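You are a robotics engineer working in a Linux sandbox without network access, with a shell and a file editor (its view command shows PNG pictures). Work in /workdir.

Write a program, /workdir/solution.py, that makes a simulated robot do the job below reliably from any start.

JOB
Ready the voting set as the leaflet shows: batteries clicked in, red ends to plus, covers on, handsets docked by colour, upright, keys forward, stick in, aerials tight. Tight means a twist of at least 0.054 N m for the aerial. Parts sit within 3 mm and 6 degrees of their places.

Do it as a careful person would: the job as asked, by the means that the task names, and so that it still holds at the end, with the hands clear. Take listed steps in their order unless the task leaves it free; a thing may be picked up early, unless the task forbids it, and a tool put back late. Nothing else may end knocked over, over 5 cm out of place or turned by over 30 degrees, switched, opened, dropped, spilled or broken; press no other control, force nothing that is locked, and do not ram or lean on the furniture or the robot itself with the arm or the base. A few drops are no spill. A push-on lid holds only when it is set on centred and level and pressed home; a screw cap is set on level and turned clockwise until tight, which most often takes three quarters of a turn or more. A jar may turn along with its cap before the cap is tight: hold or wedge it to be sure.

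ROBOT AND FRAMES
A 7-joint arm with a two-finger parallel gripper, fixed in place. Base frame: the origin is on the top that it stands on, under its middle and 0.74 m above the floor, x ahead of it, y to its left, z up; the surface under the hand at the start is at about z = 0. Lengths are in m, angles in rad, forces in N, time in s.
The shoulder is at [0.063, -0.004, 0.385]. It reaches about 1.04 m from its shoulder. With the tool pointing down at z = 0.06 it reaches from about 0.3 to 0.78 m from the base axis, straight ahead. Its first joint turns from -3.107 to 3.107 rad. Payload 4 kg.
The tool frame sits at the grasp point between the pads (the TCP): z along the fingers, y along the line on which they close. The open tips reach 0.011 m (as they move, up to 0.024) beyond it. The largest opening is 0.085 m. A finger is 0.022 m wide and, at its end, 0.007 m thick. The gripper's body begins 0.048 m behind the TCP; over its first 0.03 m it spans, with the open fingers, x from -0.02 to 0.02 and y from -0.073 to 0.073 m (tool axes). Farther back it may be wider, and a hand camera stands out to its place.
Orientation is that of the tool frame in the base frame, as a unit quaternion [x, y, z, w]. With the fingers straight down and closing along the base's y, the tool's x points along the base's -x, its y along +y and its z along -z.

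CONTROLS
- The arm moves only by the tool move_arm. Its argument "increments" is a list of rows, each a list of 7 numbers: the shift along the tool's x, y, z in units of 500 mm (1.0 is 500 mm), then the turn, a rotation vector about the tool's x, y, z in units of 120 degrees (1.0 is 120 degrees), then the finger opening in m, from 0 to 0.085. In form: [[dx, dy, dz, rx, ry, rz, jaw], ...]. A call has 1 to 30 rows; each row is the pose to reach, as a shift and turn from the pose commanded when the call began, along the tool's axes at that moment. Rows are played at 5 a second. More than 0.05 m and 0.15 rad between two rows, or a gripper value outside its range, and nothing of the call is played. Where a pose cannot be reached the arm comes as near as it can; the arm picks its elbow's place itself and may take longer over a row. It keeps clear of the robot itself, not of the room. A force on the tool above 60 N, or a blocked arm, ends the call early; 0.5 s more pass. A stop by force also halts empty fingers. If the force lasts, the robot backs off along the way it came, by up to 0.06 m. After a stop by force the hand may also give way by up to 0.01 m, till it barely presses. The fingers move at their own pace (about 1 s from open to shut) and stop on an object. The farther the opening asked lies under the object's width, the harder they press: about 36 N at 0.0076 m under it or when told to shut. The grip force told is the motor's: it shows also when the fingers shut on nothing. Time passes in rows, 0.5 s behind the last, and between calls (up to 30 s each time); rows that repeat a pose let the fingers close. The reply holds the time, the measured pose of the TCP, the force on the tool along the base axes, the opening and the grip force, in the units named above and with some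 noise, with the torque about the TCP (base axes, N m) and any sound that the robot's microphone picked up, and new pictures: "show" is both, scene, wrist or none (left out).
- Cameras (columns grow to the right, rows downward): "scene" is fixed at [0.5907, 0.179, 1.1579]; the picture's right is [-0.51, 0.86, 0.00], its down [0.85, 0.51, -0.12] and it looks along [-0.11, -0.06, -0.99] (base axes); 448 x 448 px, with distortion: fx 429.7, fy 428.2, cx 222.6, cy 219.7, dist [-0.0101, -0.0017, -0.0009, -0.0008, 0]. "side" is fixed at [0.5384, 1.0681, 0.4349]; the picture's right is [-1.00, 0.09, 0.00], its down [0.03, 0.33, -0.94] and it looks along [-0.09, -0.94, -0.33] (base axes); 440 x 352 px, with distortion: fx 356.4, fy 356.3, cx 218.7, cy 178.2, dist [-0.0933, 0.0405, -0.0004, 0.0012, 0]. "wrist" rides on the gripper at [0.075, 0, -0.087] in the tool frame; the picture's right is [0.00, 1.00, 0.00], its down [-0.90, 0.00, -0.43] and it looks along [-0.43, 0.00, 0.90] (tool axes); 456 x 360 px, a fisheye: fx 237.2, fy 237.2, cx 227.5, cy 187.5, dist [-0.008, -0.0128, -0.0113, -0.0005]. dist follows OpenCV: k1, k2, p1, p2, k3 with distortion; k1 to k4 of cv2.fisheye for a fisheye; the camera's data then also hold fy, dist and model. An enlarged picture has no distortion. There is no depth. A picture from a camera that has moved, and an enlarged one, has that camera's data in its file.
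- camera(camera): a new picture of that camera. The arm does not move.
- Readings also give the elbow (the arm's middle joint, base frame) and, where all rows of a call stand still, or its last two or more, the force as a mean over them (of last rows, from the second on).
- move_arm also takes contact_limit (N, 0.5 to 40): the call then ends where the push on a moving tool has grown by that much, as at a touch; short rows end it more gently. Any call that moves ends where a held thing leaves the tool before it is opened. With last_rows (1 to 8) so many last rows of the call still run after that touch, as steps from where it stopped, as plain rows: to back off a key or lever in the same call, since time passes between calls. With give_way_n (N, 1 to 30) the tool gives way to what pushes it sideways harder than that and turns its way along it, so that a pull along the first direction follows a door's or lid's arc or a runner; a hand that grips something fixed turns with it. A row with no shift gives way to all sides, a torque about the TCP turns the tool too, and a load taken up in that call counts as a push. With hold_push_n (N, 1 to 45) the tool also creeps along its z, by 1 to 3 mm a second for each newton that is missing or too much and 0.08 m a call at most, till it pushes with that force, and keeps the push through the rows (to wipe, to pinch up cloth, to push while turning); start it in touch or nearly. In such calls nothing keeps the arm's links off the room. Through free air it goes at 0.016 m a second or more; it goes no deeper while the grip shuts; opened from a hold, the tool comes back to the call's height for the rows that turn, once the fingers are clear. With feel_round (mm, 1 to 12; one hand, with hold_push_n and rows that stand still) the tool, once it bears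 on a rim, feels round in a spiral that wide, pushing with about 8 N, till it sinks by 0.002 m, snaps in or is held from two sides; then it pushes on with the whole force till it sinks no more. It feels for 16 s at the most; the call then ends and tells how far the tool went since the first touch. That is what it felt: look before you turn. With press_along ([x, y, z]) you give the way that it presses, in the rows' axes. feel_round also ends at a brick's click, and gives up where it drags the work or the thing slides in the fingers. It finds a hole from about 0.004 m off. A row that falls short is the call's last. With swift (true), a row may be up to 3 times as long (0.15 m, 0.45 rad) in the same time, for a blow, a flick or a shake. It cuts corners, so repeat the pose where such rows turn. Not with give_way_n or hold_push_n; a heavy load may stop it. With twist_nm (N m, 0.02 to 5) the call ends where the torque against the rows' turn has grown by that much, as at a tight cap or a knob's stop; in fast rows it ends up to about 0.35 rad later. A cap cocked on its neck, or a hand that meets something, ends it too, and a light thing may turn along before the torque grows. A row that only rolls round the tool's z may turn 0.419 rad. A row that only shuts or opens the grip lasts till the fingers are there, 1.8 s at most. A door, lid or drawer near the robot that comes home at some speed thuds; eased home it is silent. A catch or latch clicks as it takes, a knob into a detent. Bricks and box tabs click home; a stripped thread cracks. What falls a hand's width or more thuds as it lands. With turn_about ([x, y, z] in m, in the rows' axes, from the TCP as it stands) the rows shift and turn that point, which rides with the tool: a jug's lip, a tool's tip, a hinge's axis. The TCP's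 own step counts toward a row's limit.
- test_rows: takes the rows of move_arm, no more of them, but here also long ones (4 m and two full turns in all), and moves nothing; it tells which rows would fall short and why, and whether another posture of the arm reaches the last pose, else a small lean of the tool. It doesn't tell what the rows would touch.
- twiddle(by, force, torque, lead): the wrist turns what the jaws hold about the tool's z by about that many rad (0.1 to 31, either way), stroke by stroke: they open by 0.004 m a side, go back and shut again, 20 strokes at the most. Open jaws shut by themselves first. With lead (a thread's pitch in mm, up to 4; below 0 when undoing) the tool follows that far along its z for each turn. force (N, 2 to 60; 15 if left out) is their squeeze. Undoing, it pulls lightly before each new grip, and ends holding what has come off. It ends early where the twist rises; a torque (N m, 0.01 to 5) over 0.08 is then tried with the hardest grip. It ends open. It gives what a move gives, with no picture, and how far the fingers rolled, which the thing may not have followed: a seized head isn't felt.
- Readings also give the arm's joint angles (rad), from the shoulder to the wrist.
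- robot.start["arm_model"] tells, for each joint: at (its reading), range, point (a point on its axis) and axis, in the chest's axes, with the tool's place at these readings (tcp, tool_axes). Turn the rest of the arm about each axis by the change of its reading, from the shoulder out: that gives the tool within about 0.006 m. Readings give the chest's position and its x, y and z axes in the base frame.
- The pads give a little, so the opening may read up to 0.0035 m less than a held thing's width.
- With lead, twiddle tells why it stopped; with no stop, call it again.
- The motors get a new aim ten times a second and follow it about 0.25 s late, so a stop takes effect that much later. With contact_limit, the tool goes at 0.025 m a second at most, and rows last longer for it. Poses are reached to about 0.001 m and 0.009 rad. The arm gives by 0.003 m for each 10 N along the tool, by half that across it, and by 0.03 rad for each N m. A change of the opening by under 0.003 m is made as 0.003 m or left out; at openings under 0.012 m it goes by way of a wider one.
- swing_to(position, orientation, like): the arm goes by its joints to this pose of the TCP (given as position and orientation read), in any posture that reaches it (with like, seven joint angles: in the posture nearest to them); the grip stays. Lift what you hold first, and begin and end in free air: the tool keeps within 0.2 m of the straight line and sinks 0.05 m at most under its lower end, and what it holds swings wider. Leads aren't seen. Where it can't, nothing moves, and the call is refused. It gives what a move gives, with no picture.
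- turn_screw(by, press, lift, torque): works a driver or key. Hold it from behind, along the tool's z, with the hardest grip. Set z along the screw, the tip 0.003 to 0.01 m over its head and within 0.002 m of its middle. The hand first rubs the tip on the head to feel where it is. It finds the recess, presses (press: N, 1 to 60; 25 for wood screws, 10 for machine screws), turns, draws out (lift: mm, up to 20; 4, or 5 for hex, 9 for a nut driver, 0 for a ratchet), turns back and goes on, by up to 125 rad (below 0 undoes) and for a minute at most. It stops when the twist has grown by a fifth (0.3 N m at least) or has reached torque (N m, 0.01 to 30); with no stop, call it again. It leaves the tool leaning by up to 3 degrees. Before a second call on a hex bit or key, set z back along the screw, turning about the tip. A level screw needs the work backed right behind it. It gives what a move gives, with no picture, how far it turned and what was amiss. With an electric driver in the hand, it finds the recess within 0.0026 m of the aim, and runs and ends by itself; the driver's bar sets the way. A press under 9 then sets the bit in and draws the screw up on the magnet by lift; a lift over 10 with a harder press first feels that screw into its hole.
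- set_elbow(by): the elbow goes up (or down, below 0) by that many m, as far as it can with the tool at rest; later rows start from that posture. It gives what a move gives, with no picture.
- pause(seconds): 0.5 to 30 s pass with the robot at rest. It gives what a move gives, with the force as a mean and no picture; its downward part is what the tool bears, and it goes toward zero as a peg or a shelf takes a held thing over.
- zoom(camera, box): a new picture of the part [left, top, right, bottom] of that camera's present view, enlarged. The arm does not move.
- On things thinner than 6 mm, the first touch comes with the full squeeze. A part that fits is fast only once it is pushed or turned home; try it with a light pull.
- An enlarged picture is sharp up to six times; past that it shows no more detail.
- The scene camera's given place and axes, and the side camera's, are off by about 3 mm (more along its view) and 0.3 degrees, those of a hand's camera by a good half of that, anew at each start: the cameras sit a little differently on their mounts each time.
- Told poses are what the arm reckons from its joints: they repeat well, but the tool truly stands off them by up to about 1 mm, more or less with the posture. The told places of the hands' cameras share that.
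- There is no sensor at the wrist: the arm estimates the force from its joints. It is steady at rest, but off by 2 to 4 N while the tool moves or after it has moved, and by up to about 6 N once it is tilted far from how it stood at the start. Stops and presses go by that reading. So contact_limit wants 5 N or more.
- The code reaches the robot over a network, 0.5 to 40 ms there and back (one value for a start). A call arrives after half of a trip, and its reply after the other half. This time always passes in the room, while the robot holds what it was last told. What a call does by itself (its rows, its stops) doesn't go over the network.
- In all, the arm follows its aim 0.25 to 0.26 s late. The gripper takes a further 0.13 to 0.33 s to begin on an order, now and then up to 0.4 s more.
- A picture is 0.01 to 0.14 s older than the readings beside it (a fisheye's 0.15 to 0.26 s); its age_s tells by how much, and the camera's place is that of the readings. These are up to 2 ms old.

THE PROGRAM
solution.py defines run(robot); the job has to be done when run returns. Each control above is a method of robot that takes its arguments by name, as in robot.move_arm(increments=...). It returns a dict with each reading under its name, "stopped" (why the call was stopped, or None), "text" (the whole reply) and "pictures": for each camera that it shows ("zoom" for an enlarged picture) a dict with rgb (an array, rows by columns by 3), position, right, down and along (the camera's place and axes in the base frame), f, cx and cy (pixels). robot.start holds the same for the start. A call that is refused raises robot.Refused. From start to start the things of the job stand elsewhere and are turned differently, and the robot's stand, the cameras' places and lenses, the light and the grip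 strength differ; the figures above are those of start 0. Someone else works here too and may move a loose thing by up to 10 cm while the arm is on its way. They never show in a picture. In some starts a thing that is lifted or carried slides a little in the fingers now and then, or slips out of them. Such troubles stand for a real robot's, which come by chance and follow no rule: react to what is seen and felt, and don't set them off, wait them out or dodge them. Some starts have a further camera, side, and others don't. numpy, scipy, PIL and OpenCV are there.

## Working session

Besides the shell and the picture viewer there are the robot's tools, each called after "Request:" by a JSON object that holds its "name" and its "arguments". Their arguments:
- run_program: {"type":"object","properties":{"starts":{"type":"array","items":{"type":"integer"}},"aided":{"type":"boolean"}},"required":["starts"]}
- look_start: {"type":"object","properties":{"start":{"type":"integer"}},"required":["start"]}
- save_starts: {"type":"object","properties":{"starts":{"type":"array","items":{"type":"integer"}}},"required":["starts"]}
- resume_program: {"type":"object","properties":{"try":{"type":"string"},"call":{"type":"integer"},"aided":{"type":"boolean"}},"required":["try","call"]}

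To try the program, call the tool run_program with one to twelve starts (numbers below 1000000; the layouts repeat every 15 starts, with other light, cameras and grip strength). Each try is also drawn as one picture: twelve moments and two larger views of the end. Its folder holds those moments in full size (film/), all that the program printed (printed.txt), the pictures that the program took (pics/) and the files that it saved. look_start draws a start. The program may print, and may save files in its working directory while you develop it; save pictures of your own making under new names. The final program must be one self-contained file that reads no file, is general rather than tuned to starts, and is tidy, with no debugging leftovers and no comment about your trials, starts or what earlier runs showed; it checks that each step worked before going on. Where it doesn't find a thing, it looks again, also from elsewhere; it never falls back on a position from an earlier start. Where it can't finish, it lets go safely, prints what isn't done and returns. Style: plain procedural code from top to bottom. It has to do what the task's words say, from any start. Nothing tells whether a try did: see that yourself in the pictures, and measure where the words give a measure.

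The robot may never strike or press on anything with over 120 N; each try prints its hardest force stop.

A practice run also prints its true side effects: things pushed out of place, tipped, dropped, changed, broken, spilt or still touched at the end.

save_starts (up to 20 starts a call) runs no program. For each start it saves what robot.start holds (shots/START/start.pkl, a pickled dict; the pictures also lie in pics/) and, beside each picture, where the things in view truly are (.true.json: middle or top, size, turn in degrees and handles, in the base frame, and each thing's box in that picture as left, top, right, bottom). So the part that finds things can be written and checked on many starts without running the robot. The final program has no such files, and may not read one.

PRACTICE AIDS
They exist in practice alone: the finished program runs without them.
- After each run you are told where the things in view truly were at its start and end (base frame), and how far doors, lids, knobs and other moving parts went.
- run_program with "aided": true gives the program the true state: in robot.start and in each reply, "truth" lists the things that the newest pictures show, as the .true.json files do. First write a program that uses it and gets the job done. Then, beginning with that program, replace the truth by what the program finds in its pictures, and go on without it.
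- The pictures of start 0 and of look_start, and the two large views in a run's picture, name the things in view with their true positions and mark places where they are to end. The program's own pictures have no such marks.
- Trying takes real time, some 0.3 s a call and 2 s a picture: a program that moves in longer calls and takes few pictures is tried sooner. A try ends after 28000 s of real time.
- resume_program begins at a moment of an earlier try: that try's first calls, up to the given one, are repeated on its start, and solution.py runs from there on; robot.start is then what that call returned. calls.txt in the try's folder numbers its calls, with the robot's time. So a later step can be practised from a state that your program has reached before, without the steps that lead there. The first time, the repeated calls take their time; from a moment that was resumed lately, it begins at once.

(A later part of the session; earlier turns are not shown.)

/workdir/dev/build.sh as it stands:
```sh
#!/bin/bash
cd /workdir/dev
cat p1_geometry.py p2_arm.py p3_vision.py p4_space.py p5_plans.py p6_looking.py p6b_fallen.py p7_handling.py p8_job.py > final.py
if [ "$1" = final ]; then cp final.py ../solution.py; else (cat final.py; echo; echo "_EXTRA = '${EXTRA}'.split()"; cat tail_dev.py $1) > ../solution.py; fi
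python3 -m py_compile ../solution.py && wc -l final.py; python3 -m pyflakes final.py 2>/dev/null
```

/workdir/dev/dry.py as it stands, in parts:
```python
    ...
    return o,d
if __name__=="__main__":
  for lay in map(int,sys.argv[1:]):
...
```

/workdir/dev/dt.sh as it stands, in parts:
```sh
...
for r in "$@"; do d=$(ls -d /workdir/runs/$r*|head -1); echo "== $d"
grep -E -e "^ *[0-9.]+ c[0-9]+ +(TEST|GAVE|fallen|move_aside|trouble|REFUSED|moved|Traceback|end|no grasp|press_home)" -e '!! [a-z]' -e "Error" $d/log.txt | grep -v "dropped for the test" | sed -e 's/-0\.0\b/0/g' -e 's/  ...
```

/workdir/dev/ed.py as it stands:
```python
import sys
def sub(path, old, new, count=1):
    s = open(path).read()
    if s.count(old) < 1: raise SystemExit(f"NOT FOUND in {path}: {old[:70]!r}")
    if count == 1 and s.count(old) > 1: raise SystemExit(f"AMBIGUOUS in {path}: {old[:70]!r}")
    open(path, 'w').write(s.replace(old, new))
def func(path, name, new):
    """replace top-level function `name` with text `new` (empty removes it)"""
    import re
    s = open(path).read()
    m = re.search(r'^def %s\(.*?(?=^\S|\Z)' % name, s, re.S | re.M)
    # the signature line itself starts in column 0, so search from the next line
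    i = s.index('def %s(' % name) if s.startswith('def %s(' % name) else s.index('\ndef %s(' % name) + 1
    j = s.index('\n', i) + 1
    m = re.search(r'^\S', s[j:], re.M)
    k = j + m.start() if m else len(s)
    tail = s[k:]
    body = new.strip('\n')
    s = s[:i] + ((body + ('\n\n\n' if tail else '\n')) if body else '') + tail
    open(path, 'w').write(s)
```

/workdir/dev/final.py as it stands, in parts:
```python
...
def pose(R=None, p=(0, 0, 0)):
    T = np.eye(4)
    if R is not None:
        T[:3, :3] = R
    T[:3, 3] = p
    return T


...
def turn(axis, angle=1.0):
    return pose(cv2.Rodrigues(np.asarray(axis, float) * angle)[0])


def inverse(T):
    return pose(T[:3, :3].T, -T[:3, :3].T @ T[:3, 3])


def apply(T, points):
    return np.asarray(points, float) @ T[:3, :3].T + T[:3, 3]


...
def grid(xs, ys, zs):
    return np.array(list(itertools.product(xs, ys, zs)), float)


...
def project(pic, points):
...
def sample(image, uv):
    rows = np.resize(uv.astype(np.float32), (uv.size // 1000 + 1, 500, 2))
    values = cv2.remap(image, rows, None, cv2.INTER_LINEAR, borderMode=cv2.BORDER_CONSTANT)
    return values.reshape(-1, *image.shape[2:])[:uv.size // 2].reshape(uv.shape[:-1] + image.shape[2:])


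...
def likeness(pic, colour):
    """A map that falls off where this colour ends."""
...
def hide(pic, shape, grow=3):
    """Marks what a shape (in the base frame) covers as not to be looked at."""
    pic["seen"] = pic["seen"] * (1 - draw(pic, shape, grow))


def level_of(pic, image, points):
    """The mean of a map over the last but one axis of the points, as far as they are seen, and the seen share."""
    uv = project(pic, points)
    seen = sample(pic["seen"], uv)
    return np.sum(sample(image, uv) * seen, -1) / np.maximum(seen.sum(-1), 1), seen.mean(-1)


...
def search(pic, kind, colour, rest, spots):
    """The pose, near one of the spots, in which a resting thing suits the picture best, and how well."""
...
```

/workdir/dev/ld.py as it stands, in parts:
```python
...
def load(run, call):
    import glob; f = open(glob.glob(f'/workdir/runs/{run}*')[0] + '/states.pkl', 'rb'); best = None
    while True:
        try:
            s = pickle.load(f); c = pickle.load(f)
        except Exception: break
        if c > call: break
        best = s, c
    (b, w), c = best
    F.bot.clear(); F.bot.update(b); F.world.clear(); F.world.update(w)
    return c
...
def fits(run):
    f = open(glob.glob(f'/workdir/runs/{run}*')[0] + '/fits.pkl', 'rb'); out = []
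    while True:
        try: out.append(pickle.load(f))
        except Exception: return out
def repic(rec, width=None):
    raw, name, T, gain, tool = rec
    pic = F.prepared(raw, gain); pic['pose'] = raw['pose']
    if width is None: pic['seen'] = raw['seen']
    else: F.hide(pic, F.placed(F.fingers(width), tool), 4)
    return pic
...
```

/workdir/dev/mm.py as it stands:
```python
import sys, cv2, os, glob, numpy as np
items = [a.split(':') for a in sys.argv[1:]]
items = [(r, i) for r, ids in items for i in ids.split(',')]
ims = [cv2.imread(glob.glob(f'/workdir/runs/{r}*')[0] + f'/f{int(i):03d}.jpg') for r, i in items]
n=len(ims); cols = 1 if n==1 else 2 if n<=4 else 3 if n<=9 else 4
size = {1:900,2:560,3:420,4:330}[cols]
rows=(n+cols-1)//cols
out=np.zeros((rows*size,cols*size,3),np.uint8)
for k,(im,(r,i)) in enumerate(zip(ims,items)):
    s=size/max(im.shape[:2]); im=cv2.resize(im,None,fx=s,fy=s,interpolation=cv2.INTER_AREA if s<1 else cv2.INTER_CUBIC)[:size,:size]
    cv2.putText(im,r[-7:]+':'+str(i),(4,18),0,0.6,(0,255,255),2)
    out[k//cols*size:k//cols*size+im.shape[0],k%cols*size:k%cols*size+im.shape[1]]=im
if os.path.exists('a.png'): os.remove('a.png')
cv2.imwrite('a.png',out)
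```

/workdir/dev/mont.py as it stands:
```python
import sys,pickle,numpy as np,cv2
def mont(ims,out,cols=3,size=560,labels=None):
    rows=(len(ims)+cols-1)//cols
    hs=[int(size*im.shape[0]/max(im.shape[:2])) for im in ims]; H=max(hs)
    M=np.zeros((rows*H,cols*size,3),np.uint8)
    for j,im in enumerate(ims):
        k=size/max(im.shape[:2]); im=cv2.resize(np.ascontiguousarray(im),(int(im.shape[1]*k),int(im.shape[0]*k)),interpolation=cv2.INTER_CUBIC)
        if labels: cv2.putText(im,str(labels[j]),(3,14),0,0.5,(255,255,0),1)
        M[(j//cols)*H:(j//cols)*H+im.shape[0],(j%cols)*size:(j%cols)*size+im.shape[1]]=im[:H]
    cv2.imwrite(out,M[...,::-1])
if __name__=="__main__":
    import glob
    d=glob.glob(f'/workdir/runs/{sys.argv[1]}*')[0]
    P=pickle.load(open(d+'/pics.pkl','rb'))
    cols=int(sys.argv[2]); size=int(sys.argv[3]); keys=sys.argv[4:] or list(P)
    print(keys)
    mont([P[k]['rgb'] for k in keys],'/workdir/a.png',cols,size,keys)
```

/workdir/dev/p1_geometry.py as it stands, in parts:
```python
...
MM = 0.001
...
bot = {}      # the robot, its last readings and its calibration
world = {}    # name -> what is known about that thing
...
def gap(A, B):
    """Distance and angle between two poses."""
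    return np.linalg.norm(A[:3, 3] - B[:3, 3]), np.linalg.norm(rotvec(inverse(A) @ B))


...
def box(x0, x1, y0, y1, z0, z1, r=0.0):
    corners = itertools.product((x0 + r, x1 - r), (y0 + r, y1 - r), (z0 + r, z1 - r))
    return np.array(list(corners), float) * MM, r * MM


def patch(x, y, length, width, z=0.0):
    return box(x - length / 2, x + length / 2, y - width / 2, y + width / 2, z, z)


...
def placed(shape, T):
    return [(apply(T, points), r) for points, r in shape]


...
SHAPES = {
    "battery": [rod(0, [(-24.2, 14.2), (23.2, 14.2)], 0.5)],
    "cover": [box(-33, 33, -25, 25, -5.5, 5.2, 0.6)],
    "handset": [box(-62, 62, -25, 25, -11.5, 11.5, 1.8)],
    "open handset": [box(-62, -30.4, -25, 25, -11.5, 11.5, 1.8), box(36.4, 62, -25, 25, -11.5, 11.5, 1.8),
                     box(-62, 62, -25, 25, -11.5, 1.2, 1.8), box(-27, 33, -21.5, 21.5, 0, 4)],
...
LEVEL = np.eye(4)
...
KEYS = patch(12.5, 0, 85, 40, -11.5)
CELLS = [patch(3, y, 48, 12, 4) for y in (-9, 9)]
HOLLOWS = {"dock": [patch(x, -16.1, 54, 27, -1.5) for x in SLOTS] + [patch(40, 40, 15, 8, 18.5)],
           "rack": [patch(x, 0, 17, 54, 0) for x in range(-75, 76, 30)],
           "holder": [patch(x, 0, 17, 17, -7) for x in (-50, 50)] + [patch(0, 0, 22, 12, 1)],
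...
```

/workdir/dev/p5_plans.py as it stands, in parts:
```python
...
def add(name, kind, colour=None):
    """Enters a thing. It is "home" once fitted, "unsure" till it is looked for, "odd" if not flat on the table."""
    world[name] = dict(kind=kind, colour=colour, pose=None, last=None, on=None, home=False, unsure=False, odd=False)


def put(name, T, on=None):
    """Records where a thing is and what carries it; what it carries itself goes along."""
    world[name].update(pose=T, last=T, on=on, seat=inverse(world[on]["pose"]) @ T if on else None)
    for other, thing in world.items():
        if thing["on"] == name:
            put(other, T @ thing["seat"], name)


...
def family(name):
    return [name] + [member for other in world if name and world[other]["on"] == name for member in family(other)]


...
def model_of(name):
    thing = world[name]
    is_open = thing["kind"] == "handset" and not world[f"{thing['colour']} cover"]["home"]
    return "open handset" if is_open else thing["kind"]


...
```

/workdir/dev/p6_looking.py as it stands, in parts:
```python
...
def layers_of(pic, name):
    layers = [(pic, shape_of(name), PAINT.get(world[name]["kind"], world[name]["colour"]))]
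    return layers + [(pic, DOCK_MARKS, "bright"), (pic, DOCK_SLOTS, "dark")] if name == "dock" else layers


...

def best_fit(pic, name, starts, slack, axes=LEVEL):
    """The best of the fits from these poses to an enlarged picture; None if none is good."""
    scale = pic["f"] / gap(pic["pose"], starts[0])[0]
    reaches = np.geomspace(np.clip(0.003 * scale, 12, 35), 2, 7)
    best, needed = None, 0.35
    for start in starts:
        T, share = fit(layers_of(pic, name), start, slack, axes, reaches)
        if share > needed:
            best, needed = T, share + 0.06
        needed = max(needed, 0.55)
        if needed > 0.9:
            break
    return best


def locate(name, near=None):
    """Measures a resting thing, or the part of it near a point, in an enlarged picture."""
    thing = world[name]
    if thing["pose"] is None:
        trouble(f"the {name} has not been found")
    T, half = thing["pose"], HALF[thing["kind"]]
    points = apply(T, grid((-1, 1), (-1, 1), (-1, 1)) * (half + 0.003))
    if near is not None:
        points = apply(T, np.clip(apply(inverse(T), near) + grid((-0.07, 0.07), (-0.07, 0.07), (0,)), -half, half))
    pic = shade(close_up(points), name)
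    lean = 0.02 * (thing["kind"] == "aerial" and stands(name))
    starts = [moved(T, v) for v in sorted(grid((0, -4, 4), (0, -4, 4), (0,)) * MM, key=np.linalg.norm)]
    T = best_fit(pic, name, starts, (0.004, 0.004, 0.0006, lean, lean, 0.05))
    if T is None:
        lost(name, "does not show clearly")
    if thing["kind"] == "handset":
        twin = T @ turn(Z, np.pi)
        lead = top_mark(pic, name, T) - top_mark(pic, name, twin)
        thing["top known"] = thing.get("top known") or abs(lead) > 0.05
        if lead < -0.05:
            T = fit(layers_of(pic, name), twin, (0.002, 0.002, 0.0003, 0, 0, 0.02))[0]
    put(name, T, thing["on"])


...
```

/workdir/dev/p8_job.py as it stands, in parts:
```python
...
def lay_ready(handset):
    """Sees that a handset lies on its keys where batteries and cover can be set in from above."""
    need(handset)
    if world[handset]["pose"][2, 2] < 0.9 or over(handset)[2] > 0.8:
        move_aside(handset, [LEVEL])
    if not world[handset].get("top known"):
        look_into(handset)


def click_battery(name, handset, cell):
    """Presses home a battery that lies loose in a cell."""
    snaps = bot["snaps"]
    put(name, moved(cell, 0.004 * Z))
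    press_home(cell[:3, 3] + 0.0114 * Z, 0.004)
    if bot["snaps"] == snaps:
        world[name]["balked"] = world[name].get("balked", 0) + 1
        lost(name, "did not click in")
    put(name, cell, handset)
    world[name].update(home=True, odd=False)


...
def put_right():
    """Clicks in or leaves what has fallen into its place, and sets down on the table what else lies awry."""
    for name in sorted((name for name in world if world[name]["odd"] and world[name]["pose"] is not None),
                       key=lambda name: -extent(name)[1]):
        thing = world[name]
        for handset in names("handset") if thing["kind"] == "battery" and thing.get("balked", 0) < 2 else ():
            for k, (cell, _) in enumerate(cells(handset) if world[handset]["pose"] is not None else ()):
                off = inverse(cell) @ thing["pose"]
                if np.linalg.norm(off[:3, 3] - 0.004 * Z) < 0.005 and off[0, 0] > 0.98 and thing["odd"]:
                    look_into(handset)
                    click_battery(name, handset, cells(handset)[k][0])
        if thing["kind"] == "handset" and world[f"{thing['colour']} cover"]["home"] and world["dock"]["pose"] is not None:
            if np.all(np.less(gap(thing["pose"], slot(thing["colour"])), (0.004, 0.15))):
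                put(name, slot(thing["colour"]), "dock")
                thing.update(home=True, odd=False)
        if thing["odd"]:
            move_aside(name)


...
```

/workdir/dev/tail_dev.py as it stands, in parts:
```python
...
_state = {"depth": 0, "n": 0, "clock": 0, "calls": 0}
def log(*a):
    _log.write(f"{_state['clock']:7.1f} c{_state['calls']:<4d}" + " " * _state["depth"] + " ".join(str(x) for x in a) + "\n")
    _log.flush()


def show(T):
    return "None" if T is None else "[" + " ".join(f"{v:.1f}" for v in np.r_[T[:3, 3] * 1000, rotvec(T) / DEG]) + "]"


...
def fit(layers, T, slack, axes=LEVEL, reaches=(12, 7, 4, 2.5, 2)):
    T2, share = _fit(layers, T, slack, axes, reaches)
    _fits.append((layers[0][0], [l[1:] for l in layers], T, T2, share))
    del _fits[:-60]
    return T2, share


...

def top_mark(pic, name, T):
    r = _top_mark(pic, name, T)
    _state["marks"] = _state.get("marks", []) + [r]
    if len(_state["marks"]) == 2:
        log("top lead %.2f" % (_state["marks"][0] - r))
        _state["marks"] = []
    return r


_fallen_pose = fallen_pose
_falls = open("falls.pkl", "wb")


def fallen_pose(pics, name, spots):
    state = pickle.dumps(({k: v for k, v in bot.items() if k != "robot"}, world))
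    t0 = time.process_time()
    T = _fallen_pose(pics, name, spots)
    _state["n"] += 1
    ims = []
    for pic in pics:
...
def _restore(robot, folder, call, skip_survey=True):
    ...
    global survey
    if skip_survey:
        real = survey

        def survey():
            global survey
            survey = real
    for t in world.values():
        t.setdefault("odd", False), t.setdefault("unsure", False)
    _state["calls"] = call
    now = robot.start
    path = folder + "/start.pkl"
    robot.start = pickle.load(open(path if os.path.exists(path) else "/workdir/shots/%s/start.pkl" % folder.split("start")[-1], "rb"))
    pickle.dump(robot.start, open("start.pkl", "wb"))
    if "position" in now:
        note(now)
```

View /workdir/dev/a.png

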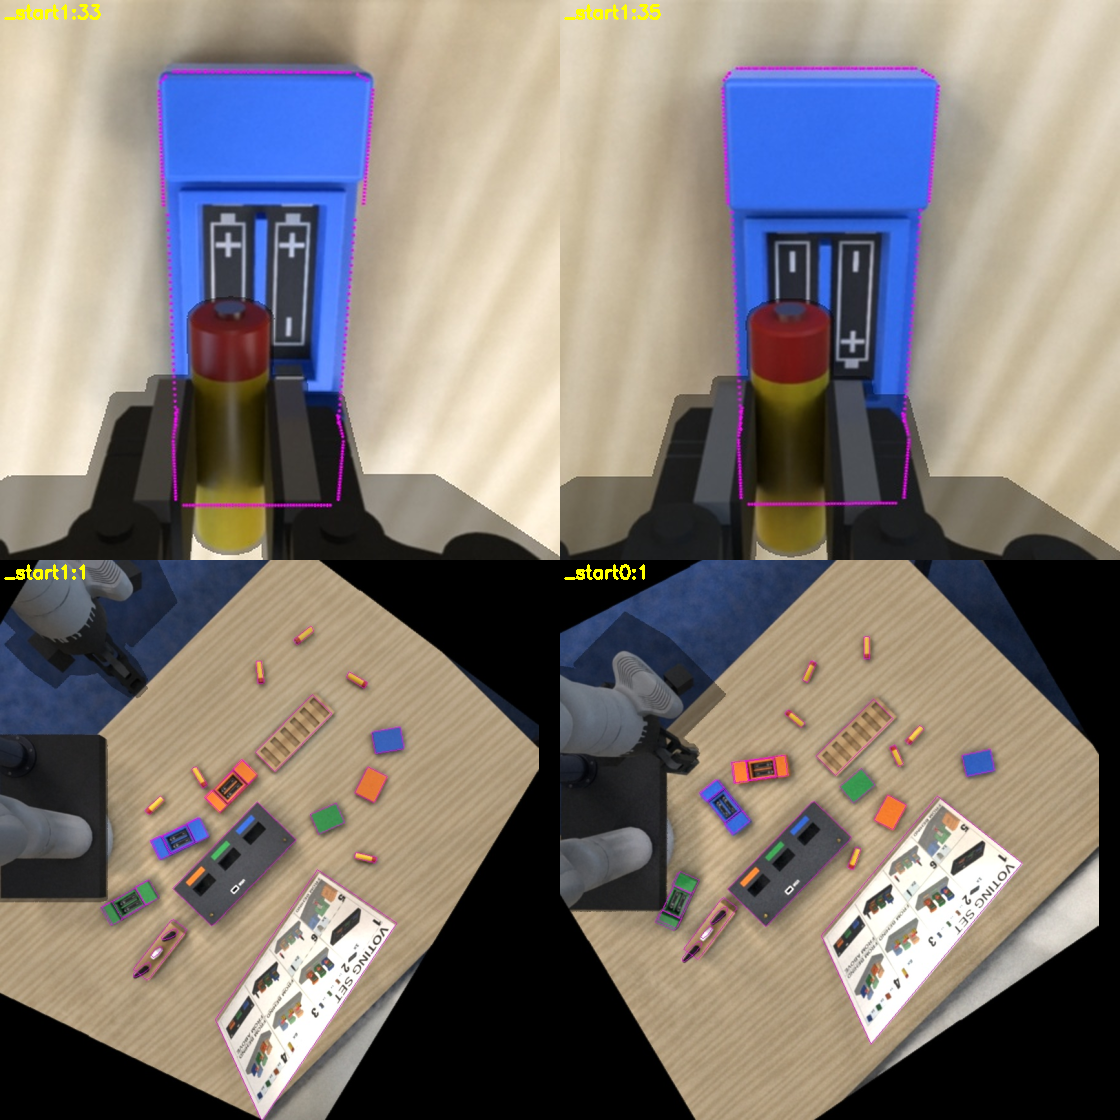

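```bash
cd /workdir/dev; cat > t_rect.py <<'EOF'
from ld import *
import re
def recs(run):
    lines = [l for l in open(glob.glob(f'/workdir/runs/{run}*')[0]+'/log.txt') if re.search(r'(locate|regard|calibrate) f\d', l)]
    for l, rec in zip(lines, fits(run)):
        v = np.array(l.split('at [')[1].split(']')[0].split(), float)
        yield re.search(r' f(\d+)', l).group(1), int(l.split()[1][1:]), l, rec, F.pose(F.turn(v[3:]*F.DEG)[:3,:3], v[:3]/1000)
if __name__ == '__main__':
    ims = []
    for run, ids in (('028_start0', ('003',)), ('028_start3', ('003',))):
        for f, c, l, rec, T in recs(run):
            if f in ids:
                pic = repic(rec); pic['image'] = rec[0]['rgb'].astype(np.float32) * np.float32(rec[3])
                print(f, F.apply(F.inverse(T), pic['pose'][:3,3]) * 1000)
                for z in (4, -6.5):
                    xs, ys = np.meshgrid(np.arange(-36, 40, 0.0625), np.arange(26, -26, -0.0625)[100:500])
                    im = F.sample(pic['image'], F.project(pic, F.apply(T, np.dstack([xs, ys, xs*0+z]) / 1000)))
                    im = np.clip(im, 0, 255).astype(np.uint8).copy()
                    for x in range(-35, 40, 5):
                        u = int((x+36)/0.0625); cv2.line(im, (u, 0), (u, 12), (255,255,255), 1); cv2.putText(im, str(x), (u-10, 26), 0, 0.4, (255,255,255))
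                    for y in range(-5, 20, 5):
                        v = int((26-y)/0.0625)-100; cv2.line(im, (0, v), (12, v), (255,255,255), 1); cv2.putText(im, str(y), (14, v+4), 0, 0.4, (255,255,255))
                    ims.append(im)
    cv2.imwrite('a.png', np.vstack(ims[:3])[..., ::-1])
EOF
python3 t_rect.py
```

```text
003 [ 76.13576877   1.95573807 169.5056945 ]
003 [-71.06657944   0.88373036 170.22466965]
```

View /workdir/dev/a.png

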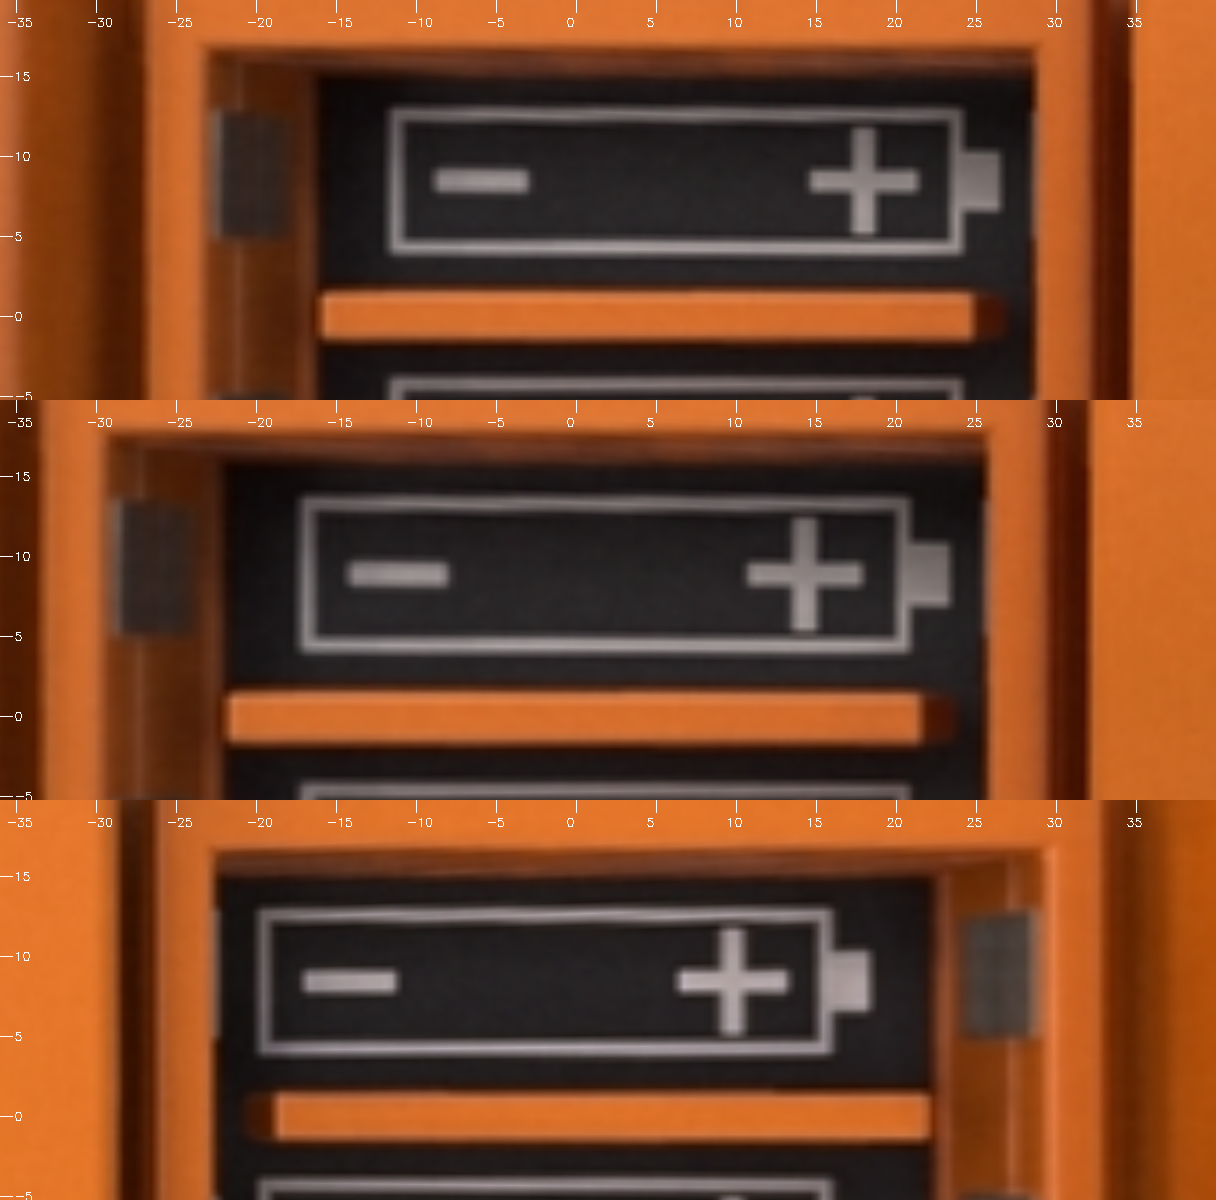

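```bash
cd /workdir/dev; cat > e2.py <<'EOF'
from ed import sub, func
sub('p1_geometry.py', '''CELLS = [patch(3, y, 48, 12, 4) for y in (-9, 9)]
''', '''CELLS = [patch(3, y, 48, 12, 4) for y in (-9, 9)]
CELL_PRINT = [patch(1.85, y, 38.1, 9.7, -6.5) for y in (-8.9, 8.9)]
''')
p = 'p6_looking.py'
sub(p, '''def best_fit(pic, name, starts, slack, axes=LEVEL):
    """The best of the fits from these poses to an enlarged picture; None if none is good."""
    scale = pic["f"] / gap(pic["pose"], starts[0])[0]
    reaches = np.geomspace(np.clip(0.003 * scale, 12, 35), 2, 7)
    best, needed = None, 0.35
    for start in starts:
        T, share = fit(layers_of(pic, name), start, slack, axes, reaches)
''', '''def close_reaches(pic, T):
    return np.geomspace(np.clip(0.003 * pic["f"] / gap(pic["pose"], T)[0], 12, 35), 2, 7)


def on_bay(pic, name, T):
    """A handset's pose refined on the dark floor and the print of its empty cells, where they show."""
    eye, pic = apply(inverse(T), pic["pose"][:3, 3]) / MM, dict(pic)
    cells = [other for other in family(name) if world[other]["kind"] == "battery"]
    if model_of(name) != "open handset" or len(cells) == 2 or eye[2] < 0.6 * np.linalg.norm(eye):
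        return T
    for other in cells:
        hide(pic, placed(SHAPES["battery"], T @ world[other]["seat"]), 6)
    rim = eye[:2] + (np.array([(-23, -17), (29, 17)]) - eye[:2]) * (eye[2] + 6.5) / (eye[2] - 4)
    (x0, y0), (x1, y1) = np.clip(rim, (-22, -16), (28, 16))
    layers = [(pic, [box(x0, x1, y0, y1, -6.5, -6.5)], "dark"), (pic, CELL_PRINT, "bright")]
    fitted, share = fit(layers, T, (0.002, 0.0005, 0, 0, 0, 0.005), T, close_reaches(pic, T))
    return fitted if share > 0.5 else T


def right_way_round(pic, name, T):
    """A handset's pose, turned end for end if its marks say so."""
    twin = fit(layers_of(pic, name), T @ turn(Z, np.pi), (0.002, 0.002, 0.0003, 0, 0, 0.02))[0]
    T, twin = on_bay(pic, name, T), on_bay(pic, name, twin)
    lead = top_mark(pic, name, T) - top_mark(pic, name, twin)
    needed = 0.3 if world[name]["top known"] else 0.15 if model_of(name) == "open handset" else 0.05
    world[name]["top known"] |= abs(lead) > needed
    return twin if lead < -needed else T


def best_fit(pic, name, starts, slack, axes=LEVEL):
    """The best of the fits from these poses to an enlarged picture; None if none is good."""
    best, needed = None, 0.35
    for start in starts:
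        T, share = fit(layers_of(pic, name), start, slack, axes, close_reaches(pic, start))
''')
sub(p, '''    if thing["kind"] == "handset":
        twin = T @ turn(Z, np.pi)
        lead = top_mark(pic, name, T) - top_mark(pic, name, twin)
        thing["top known"] = thing.get("top known") or abs(lead) > 0.05
        if lead < -0.05:
            T = fit(layers_of(pic, name), twin, (0.002, 0.002, 0.0003, 0, 0, 0.02))[0]
    put(name, T, thing["on"])
''', '''    put(name, right_way_round(pic, name, T) if thing["kind"] == "handset" else T, thing["on"])
''')
sub('p5_plans.py', '''    world[name] = dict(kind=kind, colour=colour, pose=None, last=None, on=None, home=False, unsure=False, odd=False)
''', '''    world[name] = {"kind": kind, "colour": colour, "pose": None, "last": None, "on": None, "home": False,
                   "unsure": False, "odd": False, "top known": False, "balked": 0}
''')
sub('p8_job.py', '''world[handset].get("top known")''', '''world[handset]["top known"]''', 0)
sub('p8_job.py', '''world[name]["balked"] = world[name].get("balked", 0) + 1''', '''world[name]["balked"] += 1''')
sub('p8_job.py', '''thing.get("balked", 0)''', '''thing["balked"]''')
sub('tail_dev.py', '''t.setdefault("odd", False), t.setdefault("unsure", False)''', '''t.setdefault("odd", False), t.setdefault("unsure", False), t.setdefault("top known", False), t.setdefault("balked", 0)''')
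EOF
python3 e2.py; ./build.sh
cat > t_bay.py <<'EOF'
from t_rect import *
for run in sys.argv[1:]:
    for f, c, l, rec, T in recs(run):
        if 'handset' in l and 'locate' in l:
            load(run, c); name = rec[1]
            F.world[name].setdefault('top known', False)
            pic = repic(rec)
            if F.model_of(name) != 'open handset': continue
            T1 = F.on_bay(pic, name, T)
            twin = F.fit(F.layers_of(pic, name), T @ F.turn(F.Z, np.pi), (0.002, 0.002, 0.0003, 0, 0, 0.02))[0]
            T2 = F.on_bay(pic, name, twin)
            print(run[-6:], f, name[:5], len(F.family(name)) - 1, 'held' if F.bot['holds'] else '    ', 'same' if T1 is T else show(F.inverse(T) @ T1), '|', 'same' if T2 is twin else show(F.inverse(twin) @ T2), 'lead %.2f' % (F.top_mark(pic, name, T1) - F.top_mark(pic, name, T2)))
EOF
python3 t_bay.py 028_start0 028_start1 028_start3 | sed -e 's/-0\.0\b/0/g' -e 's/ 0\.0\b/ 0/g'
```

```text
2183 final.py
start0 003 orang 0      [-0.1 -0.1 0 0 0 0] | [-0.3 0 0 0 0 0] lead 0.54
start0 014 orang 0 held [-0.2 0 0 0 0 0.1] | [-0.4 0 0 0 0 0] lead 0.54
start0 017 orang 1 held [-0.3 -0.1 0 0 0 0] | same lead nan
start0 018 green 0      same | same lead 0.48
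start0 030 green 0 held [-0.1 0 0 0 0 0.2] | [-0.6 0 0 0 0 0.1] lead 0.64
start0 033 green 1 held [-0.4 -0.1 0 0 0 0] | [-5.8 -2.2 0 0 0 -0.1] lead nan
start0 034 blue  0      [0.1 0 0 0 0 0.1] | [1.9 0 0 0 0 0] lead 0.09
start0 038 blue  0      [0.4 0 0 0 0 0] | [-0.7 0 0 0 0 0] lead 0.48
start0 043 blue  0 held [0.4 0.1 0 0 0 0] | [-0.4 0 0 0 0 0] lead 0.49
start1 003 orang 0      [0.4 0.1 0 0 0 0] | [-0.3 0 0 0 0 0] lead 0.60
start1 010 orang 0 held [0.4 0.1 0 0 0 0] | [-0.2 -0.1 0 0 0 0] lead 0.58
start1 018 orang 1 held [-0.2 0 0 0 0 0] | same lead nan
start1 019 green 0      [-0.1 0 0 0 0 0] | [0.4 0 0 0 0 0] lead 0.50
start1 023 green 0 held [0.4 0 0 0 0 0.1] | [-0.4 -0.1 0 0 0 0.1] lead 0.62
start1 026 green 1 held [0.5 0.2 0 0 0 0] | same lead 0.70
start1 027 blue  0      [0.6 0.1 0 0 0 0] | [1.5 -0.1 0 0 0 0] lead -0.05
start1 033 blue  0 held [0.3 0.1 0 0 0 0] | [1.9 0 0 0 0 0] lead -0.20
start1 035 blue  0 held [0.3 -0.1 0 0 0 0] | [-0.4 0 0 0 0 0] lead 0.58
start1 037 blue  0 held [0.0 0 0 0 0 0] | [2.1 0 0 0 0 0] lead -0.19
start1 039 blue  0 held [0.3 0 0 0 0 0] | [-0.3 0 0 0 0 0] lead 0.57
start1 041 blue  0 held [-0.1 0 0 0 0 0] | [2.2 0 0 0 0 0] lead -0.18
start1 050 blue  0 held [0.4 0 0 0 0 -0.1] | [-0.4 0 0 0 0 0] lead 0.58
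start1 052 blue  0 held [-0.1 0 0 0 0 0] | [-0.6 0 0 0 0 0] lead 0.50
start1 057 blue  1 held [-0.8 0 0 0 0 0] | same lead 0.77
start1 060 orang 2 held same | same lead nan
start1 063 green 2 held same | same lead nan
start1 066 blue  2 held same | same lead nanTraceback (most recent call last):
  File "/workdir/dev/t_bay.py", line 3, in <module>
    for f, c, l, rec, T in recs(run):
                           ~~~~^^^^^
  File "/workdir/dev/t_rect.py", line 7, in recs
    yield re.search(r' f(\d+)', l).group(1), int(l.split()[1][1:]), l, rec, F.pose(F.turn(v[3:]*F.DEG)[:3,:3], v[:3]/1000)
                                             ~~~^^^^^^^^^^^^^^^^^^
ValueError: invalid literal for int() with base 10: '1053locate'
```

```bash
cd /workdir/dev; cat > e3.py <<'EOF'
from ed import sub, func
p = 'p6_looking.py'
func(p, 'top_mark', '''
def top_mark(pic, name, T):
    """How clearly a handset in this pose shows the marks of its top: keys, cover seams, red ends or plus signs."""
    def levels(colour, xs, ys, z):
        points = np.array([apply(T, grid((x,), ys, (z,)) * MM) for x in xs])
        found, seen = level_of(pic, likeness(pic, colour), points)
        return found if seen.min() > 0.3 else found * np.nan

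    cells = [world[other]["seat"][1, 3] / MM for other in family(name) if world[other]["kind"] == "battery"]
    if apply(inverse(T), pic["pose"][:3, 3])[2] < 0:
        return sum(levels("dark", xs, (-19, 19), -11.5).max() for xs in ((-30, -29), (54, 55)))
    if model_of(name) == "handset":
        return sum(levels("dark", x + np.arange(-1, 1.1, 0.2), range(-20, 21, 2), 11.5).max() for x in (-30.2, 36.2))
    if cells:
        return levels("red", (21, 23), [y + side for y in cells for side in (-2, 0, 2)], 6.5).max()
    xs = np.arange(11.3, 17.4, 0.4)
    arms = [(0, (-11.4, -6.4, 6.4, 11.4)), (-2.6, (-8.9, 8.9)), (2.6, (-8.9, 8.9))]
    return np.min([levels("bright", xs + x, ys, -6.5) for x, ys in arms], 0).max()
''')
func(p, 'right_way_round', '''
def right_way_round(pic, name, T):
    """A handset's pose, turned end for end if its marks say so."""
    thing, twin = world[name], T @ turn(Z, np.pi)
    lead = top_mark(pic, name, T) - top_mark(pic, name, twin)
    needed = 0.3 if thing["top known"] else 0.15 if model_of(name) == "open handset" else 0.05
    thing["top known"] |= abs(lead) > needed
    return fit(layers_of(pic, name), twin, (0.002, 0.002, 0.0003, 0, 0, 0.02))[0] if lead < -needed else T
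''')
sub(p, '''    put(name, right_way_round(pic, name, T) if thing["kind"] == "handset" else T, thing["on"])
''', '''    if thing["kind"] == "handset":
        T = on_bay(pic, name, right_way_round(pic, name, T))
    put(name, T, thing["on"])
''')
sub('t_rect.py', '''int(l.split()[1][1:])''', '''int(re.search(r' c(\\d+)', l).group(1))''')
sub('tail_dev.py', '''c{_state['calls']:<4d}"''', '''c{_state['calls']:<4d} "''')
EOF
python3 e3.py; ./build.sh
cat > t_bay.py <<'EOF'
from t_rect import *
for run in sys.argv[1:]:
    out = []
    for f, c, l, rec, T in recs(run):
        if 'handset' in l and 'locate' in l:
            load(run, c); name = rec[1]
            pic = repic(rec)
            T1 = F.on_bay(pic, name, T)
            out.append(f"{f}:{name[0]}{len(F.family(name)) - 1}{'h' if F.bot['holds'] else ''} " + ('-' if T1 is T else '%.1f' % ((F.inverse(T) @ T1)[0, 3] * 1000)) + ' L%.2f' % (F.top_mark(pic, name, T) - F.top_mark(pic, name, T @ F.turn(F.Z, np.pi))))
    print(run, ' | '.join(out))
EOF
python3 t_bay.py 028_start0 028_start1 028_start3
```

```text
2186 final.py
028_start0 003:o0 -0.1 L0.54 | 014:o0h -0.2 L0.55 | 017:o1h -0.3 Lnan | 018:g0 - L0.36 | 030:g0h -0.1 L0.60 | 033:g1h -0.4 Lnan | 034:b0 0.1 L0.53 | 038:b0 0.4 L0.13 | 043:b0h 0.4 L0.31
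028_start1 003:o0 0.4 L0.43 | 010:o0h 0.4 L0.54 | 018:o1h -0.2 Lnan | 019:g0 -0.1 L0.50 | 023:g0h 0.4 L0.51 | 026:g1h 0.5 L0.70 | 027:b0 0.6 L0.07 | 033:b0h 0.3 L-0.49 | 035:b0h 0.3 L0.27 | 037:b0h 0.0 L-0.50 | 039:b0h 0.3 L0.27 | 041:b0h -0.1 L-0.49 | 050:b0h 0.4 L0.28 | 052:b0h -0.1 L0.49 | 057:b1h -0.8 L0.77 | 060:o2h - Lnan | 063:g2h - Lnan | 066:b2h - Lnan | 067:o3 - L0.39 | 069:o3 - L0.43 | 071:o3 - L0.06 | 075:g3 - L0.65 | 077:g3 - L0.30 | 081:b3 - L0.35 | 083:b3 - L-0.04
028_start3 003:o0 0.4 L0.44 | 006:o0h 0.4 L0.55 | 011:o0h 0.4 L0.61 | 014:o1h 2.0 Lnan | 019:o1h 1.7 Lnan | 020:g0 0.3 L0.46 | 024:g0 - L0.20 | 028:g0h -0.2 L0.46 | 030:g0h -1.2 L0.59 | 033:g1h -0.7 L0.76 | 034:b0 0.2 L0.58 | 038:b0h 0.5 L0.39 | 045:b1h -0.8 L0.66 | 050:o2h - Lnan | 053:g2h - Lnan
```

```bash
cd /workdir/dev; python3 - <<'EOF'
from ed import sub
sub('p6_looking.py', '''levels("bright", xs + x, ys, -6.5)''', '''levels("white", xs + x, ys, -6.5)''')
EOF
./build.sh; python3 t_bay.py 028_start0 028_start1 028_start3 | sed 's/[0-9]*:[ogb][123]h* [-0-9.]* L[-0-9.nan]* |*//g' | tr -s ' '; python3 mm.py 028_start1:27,83 028_start0:38 028_start3:24
```

```text
2186 final.py
028_start0 003:o0 -0.1 L0.54 | 014:o0h -0.2 L0.52 | 018:g0 - L-0.15 | 030:g0h -0.1 L0.68 | 034:b0 0.1 L0.60 | 038:b0 0.4 L0.20 | 043:b0h 0.4 L0.41
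028_start1 003:o0 0.4 L0.56 | 010:o0h 0.4 L0.58 | 019:g0 -0.1 L0.66 | 023:g0h 0.4 L0.58 | 027:b0 0.6 L0.48 | 033:b0h 0.3 L-0.28 | 035:b0h 0.3 L0.46 | 037:b0h 0.0 L-0.28 | 039:b0h 0.3 L0.46 | 041:b0h -0.1 L-0.28 | 050:b0h 0.4 L0.44 | 052:b0h -0.1 L0.30 | 083:b3 - L-0.04
028_start3 003:o0 0.4 L0.59 | 006:o0h 0.4 L0.58 | 011:o0h 0.4 L0.53 | 020:g0 0.3 L0.50 | 024:g0 - L-0.59 | 028:g0h -0.2 L0.47 | 030:g0h -1.2 L0.64 | 034:b0 0.2 L0.56 | 038:b0h 0.5 L0.52 | 053:g2h - Lnan
```

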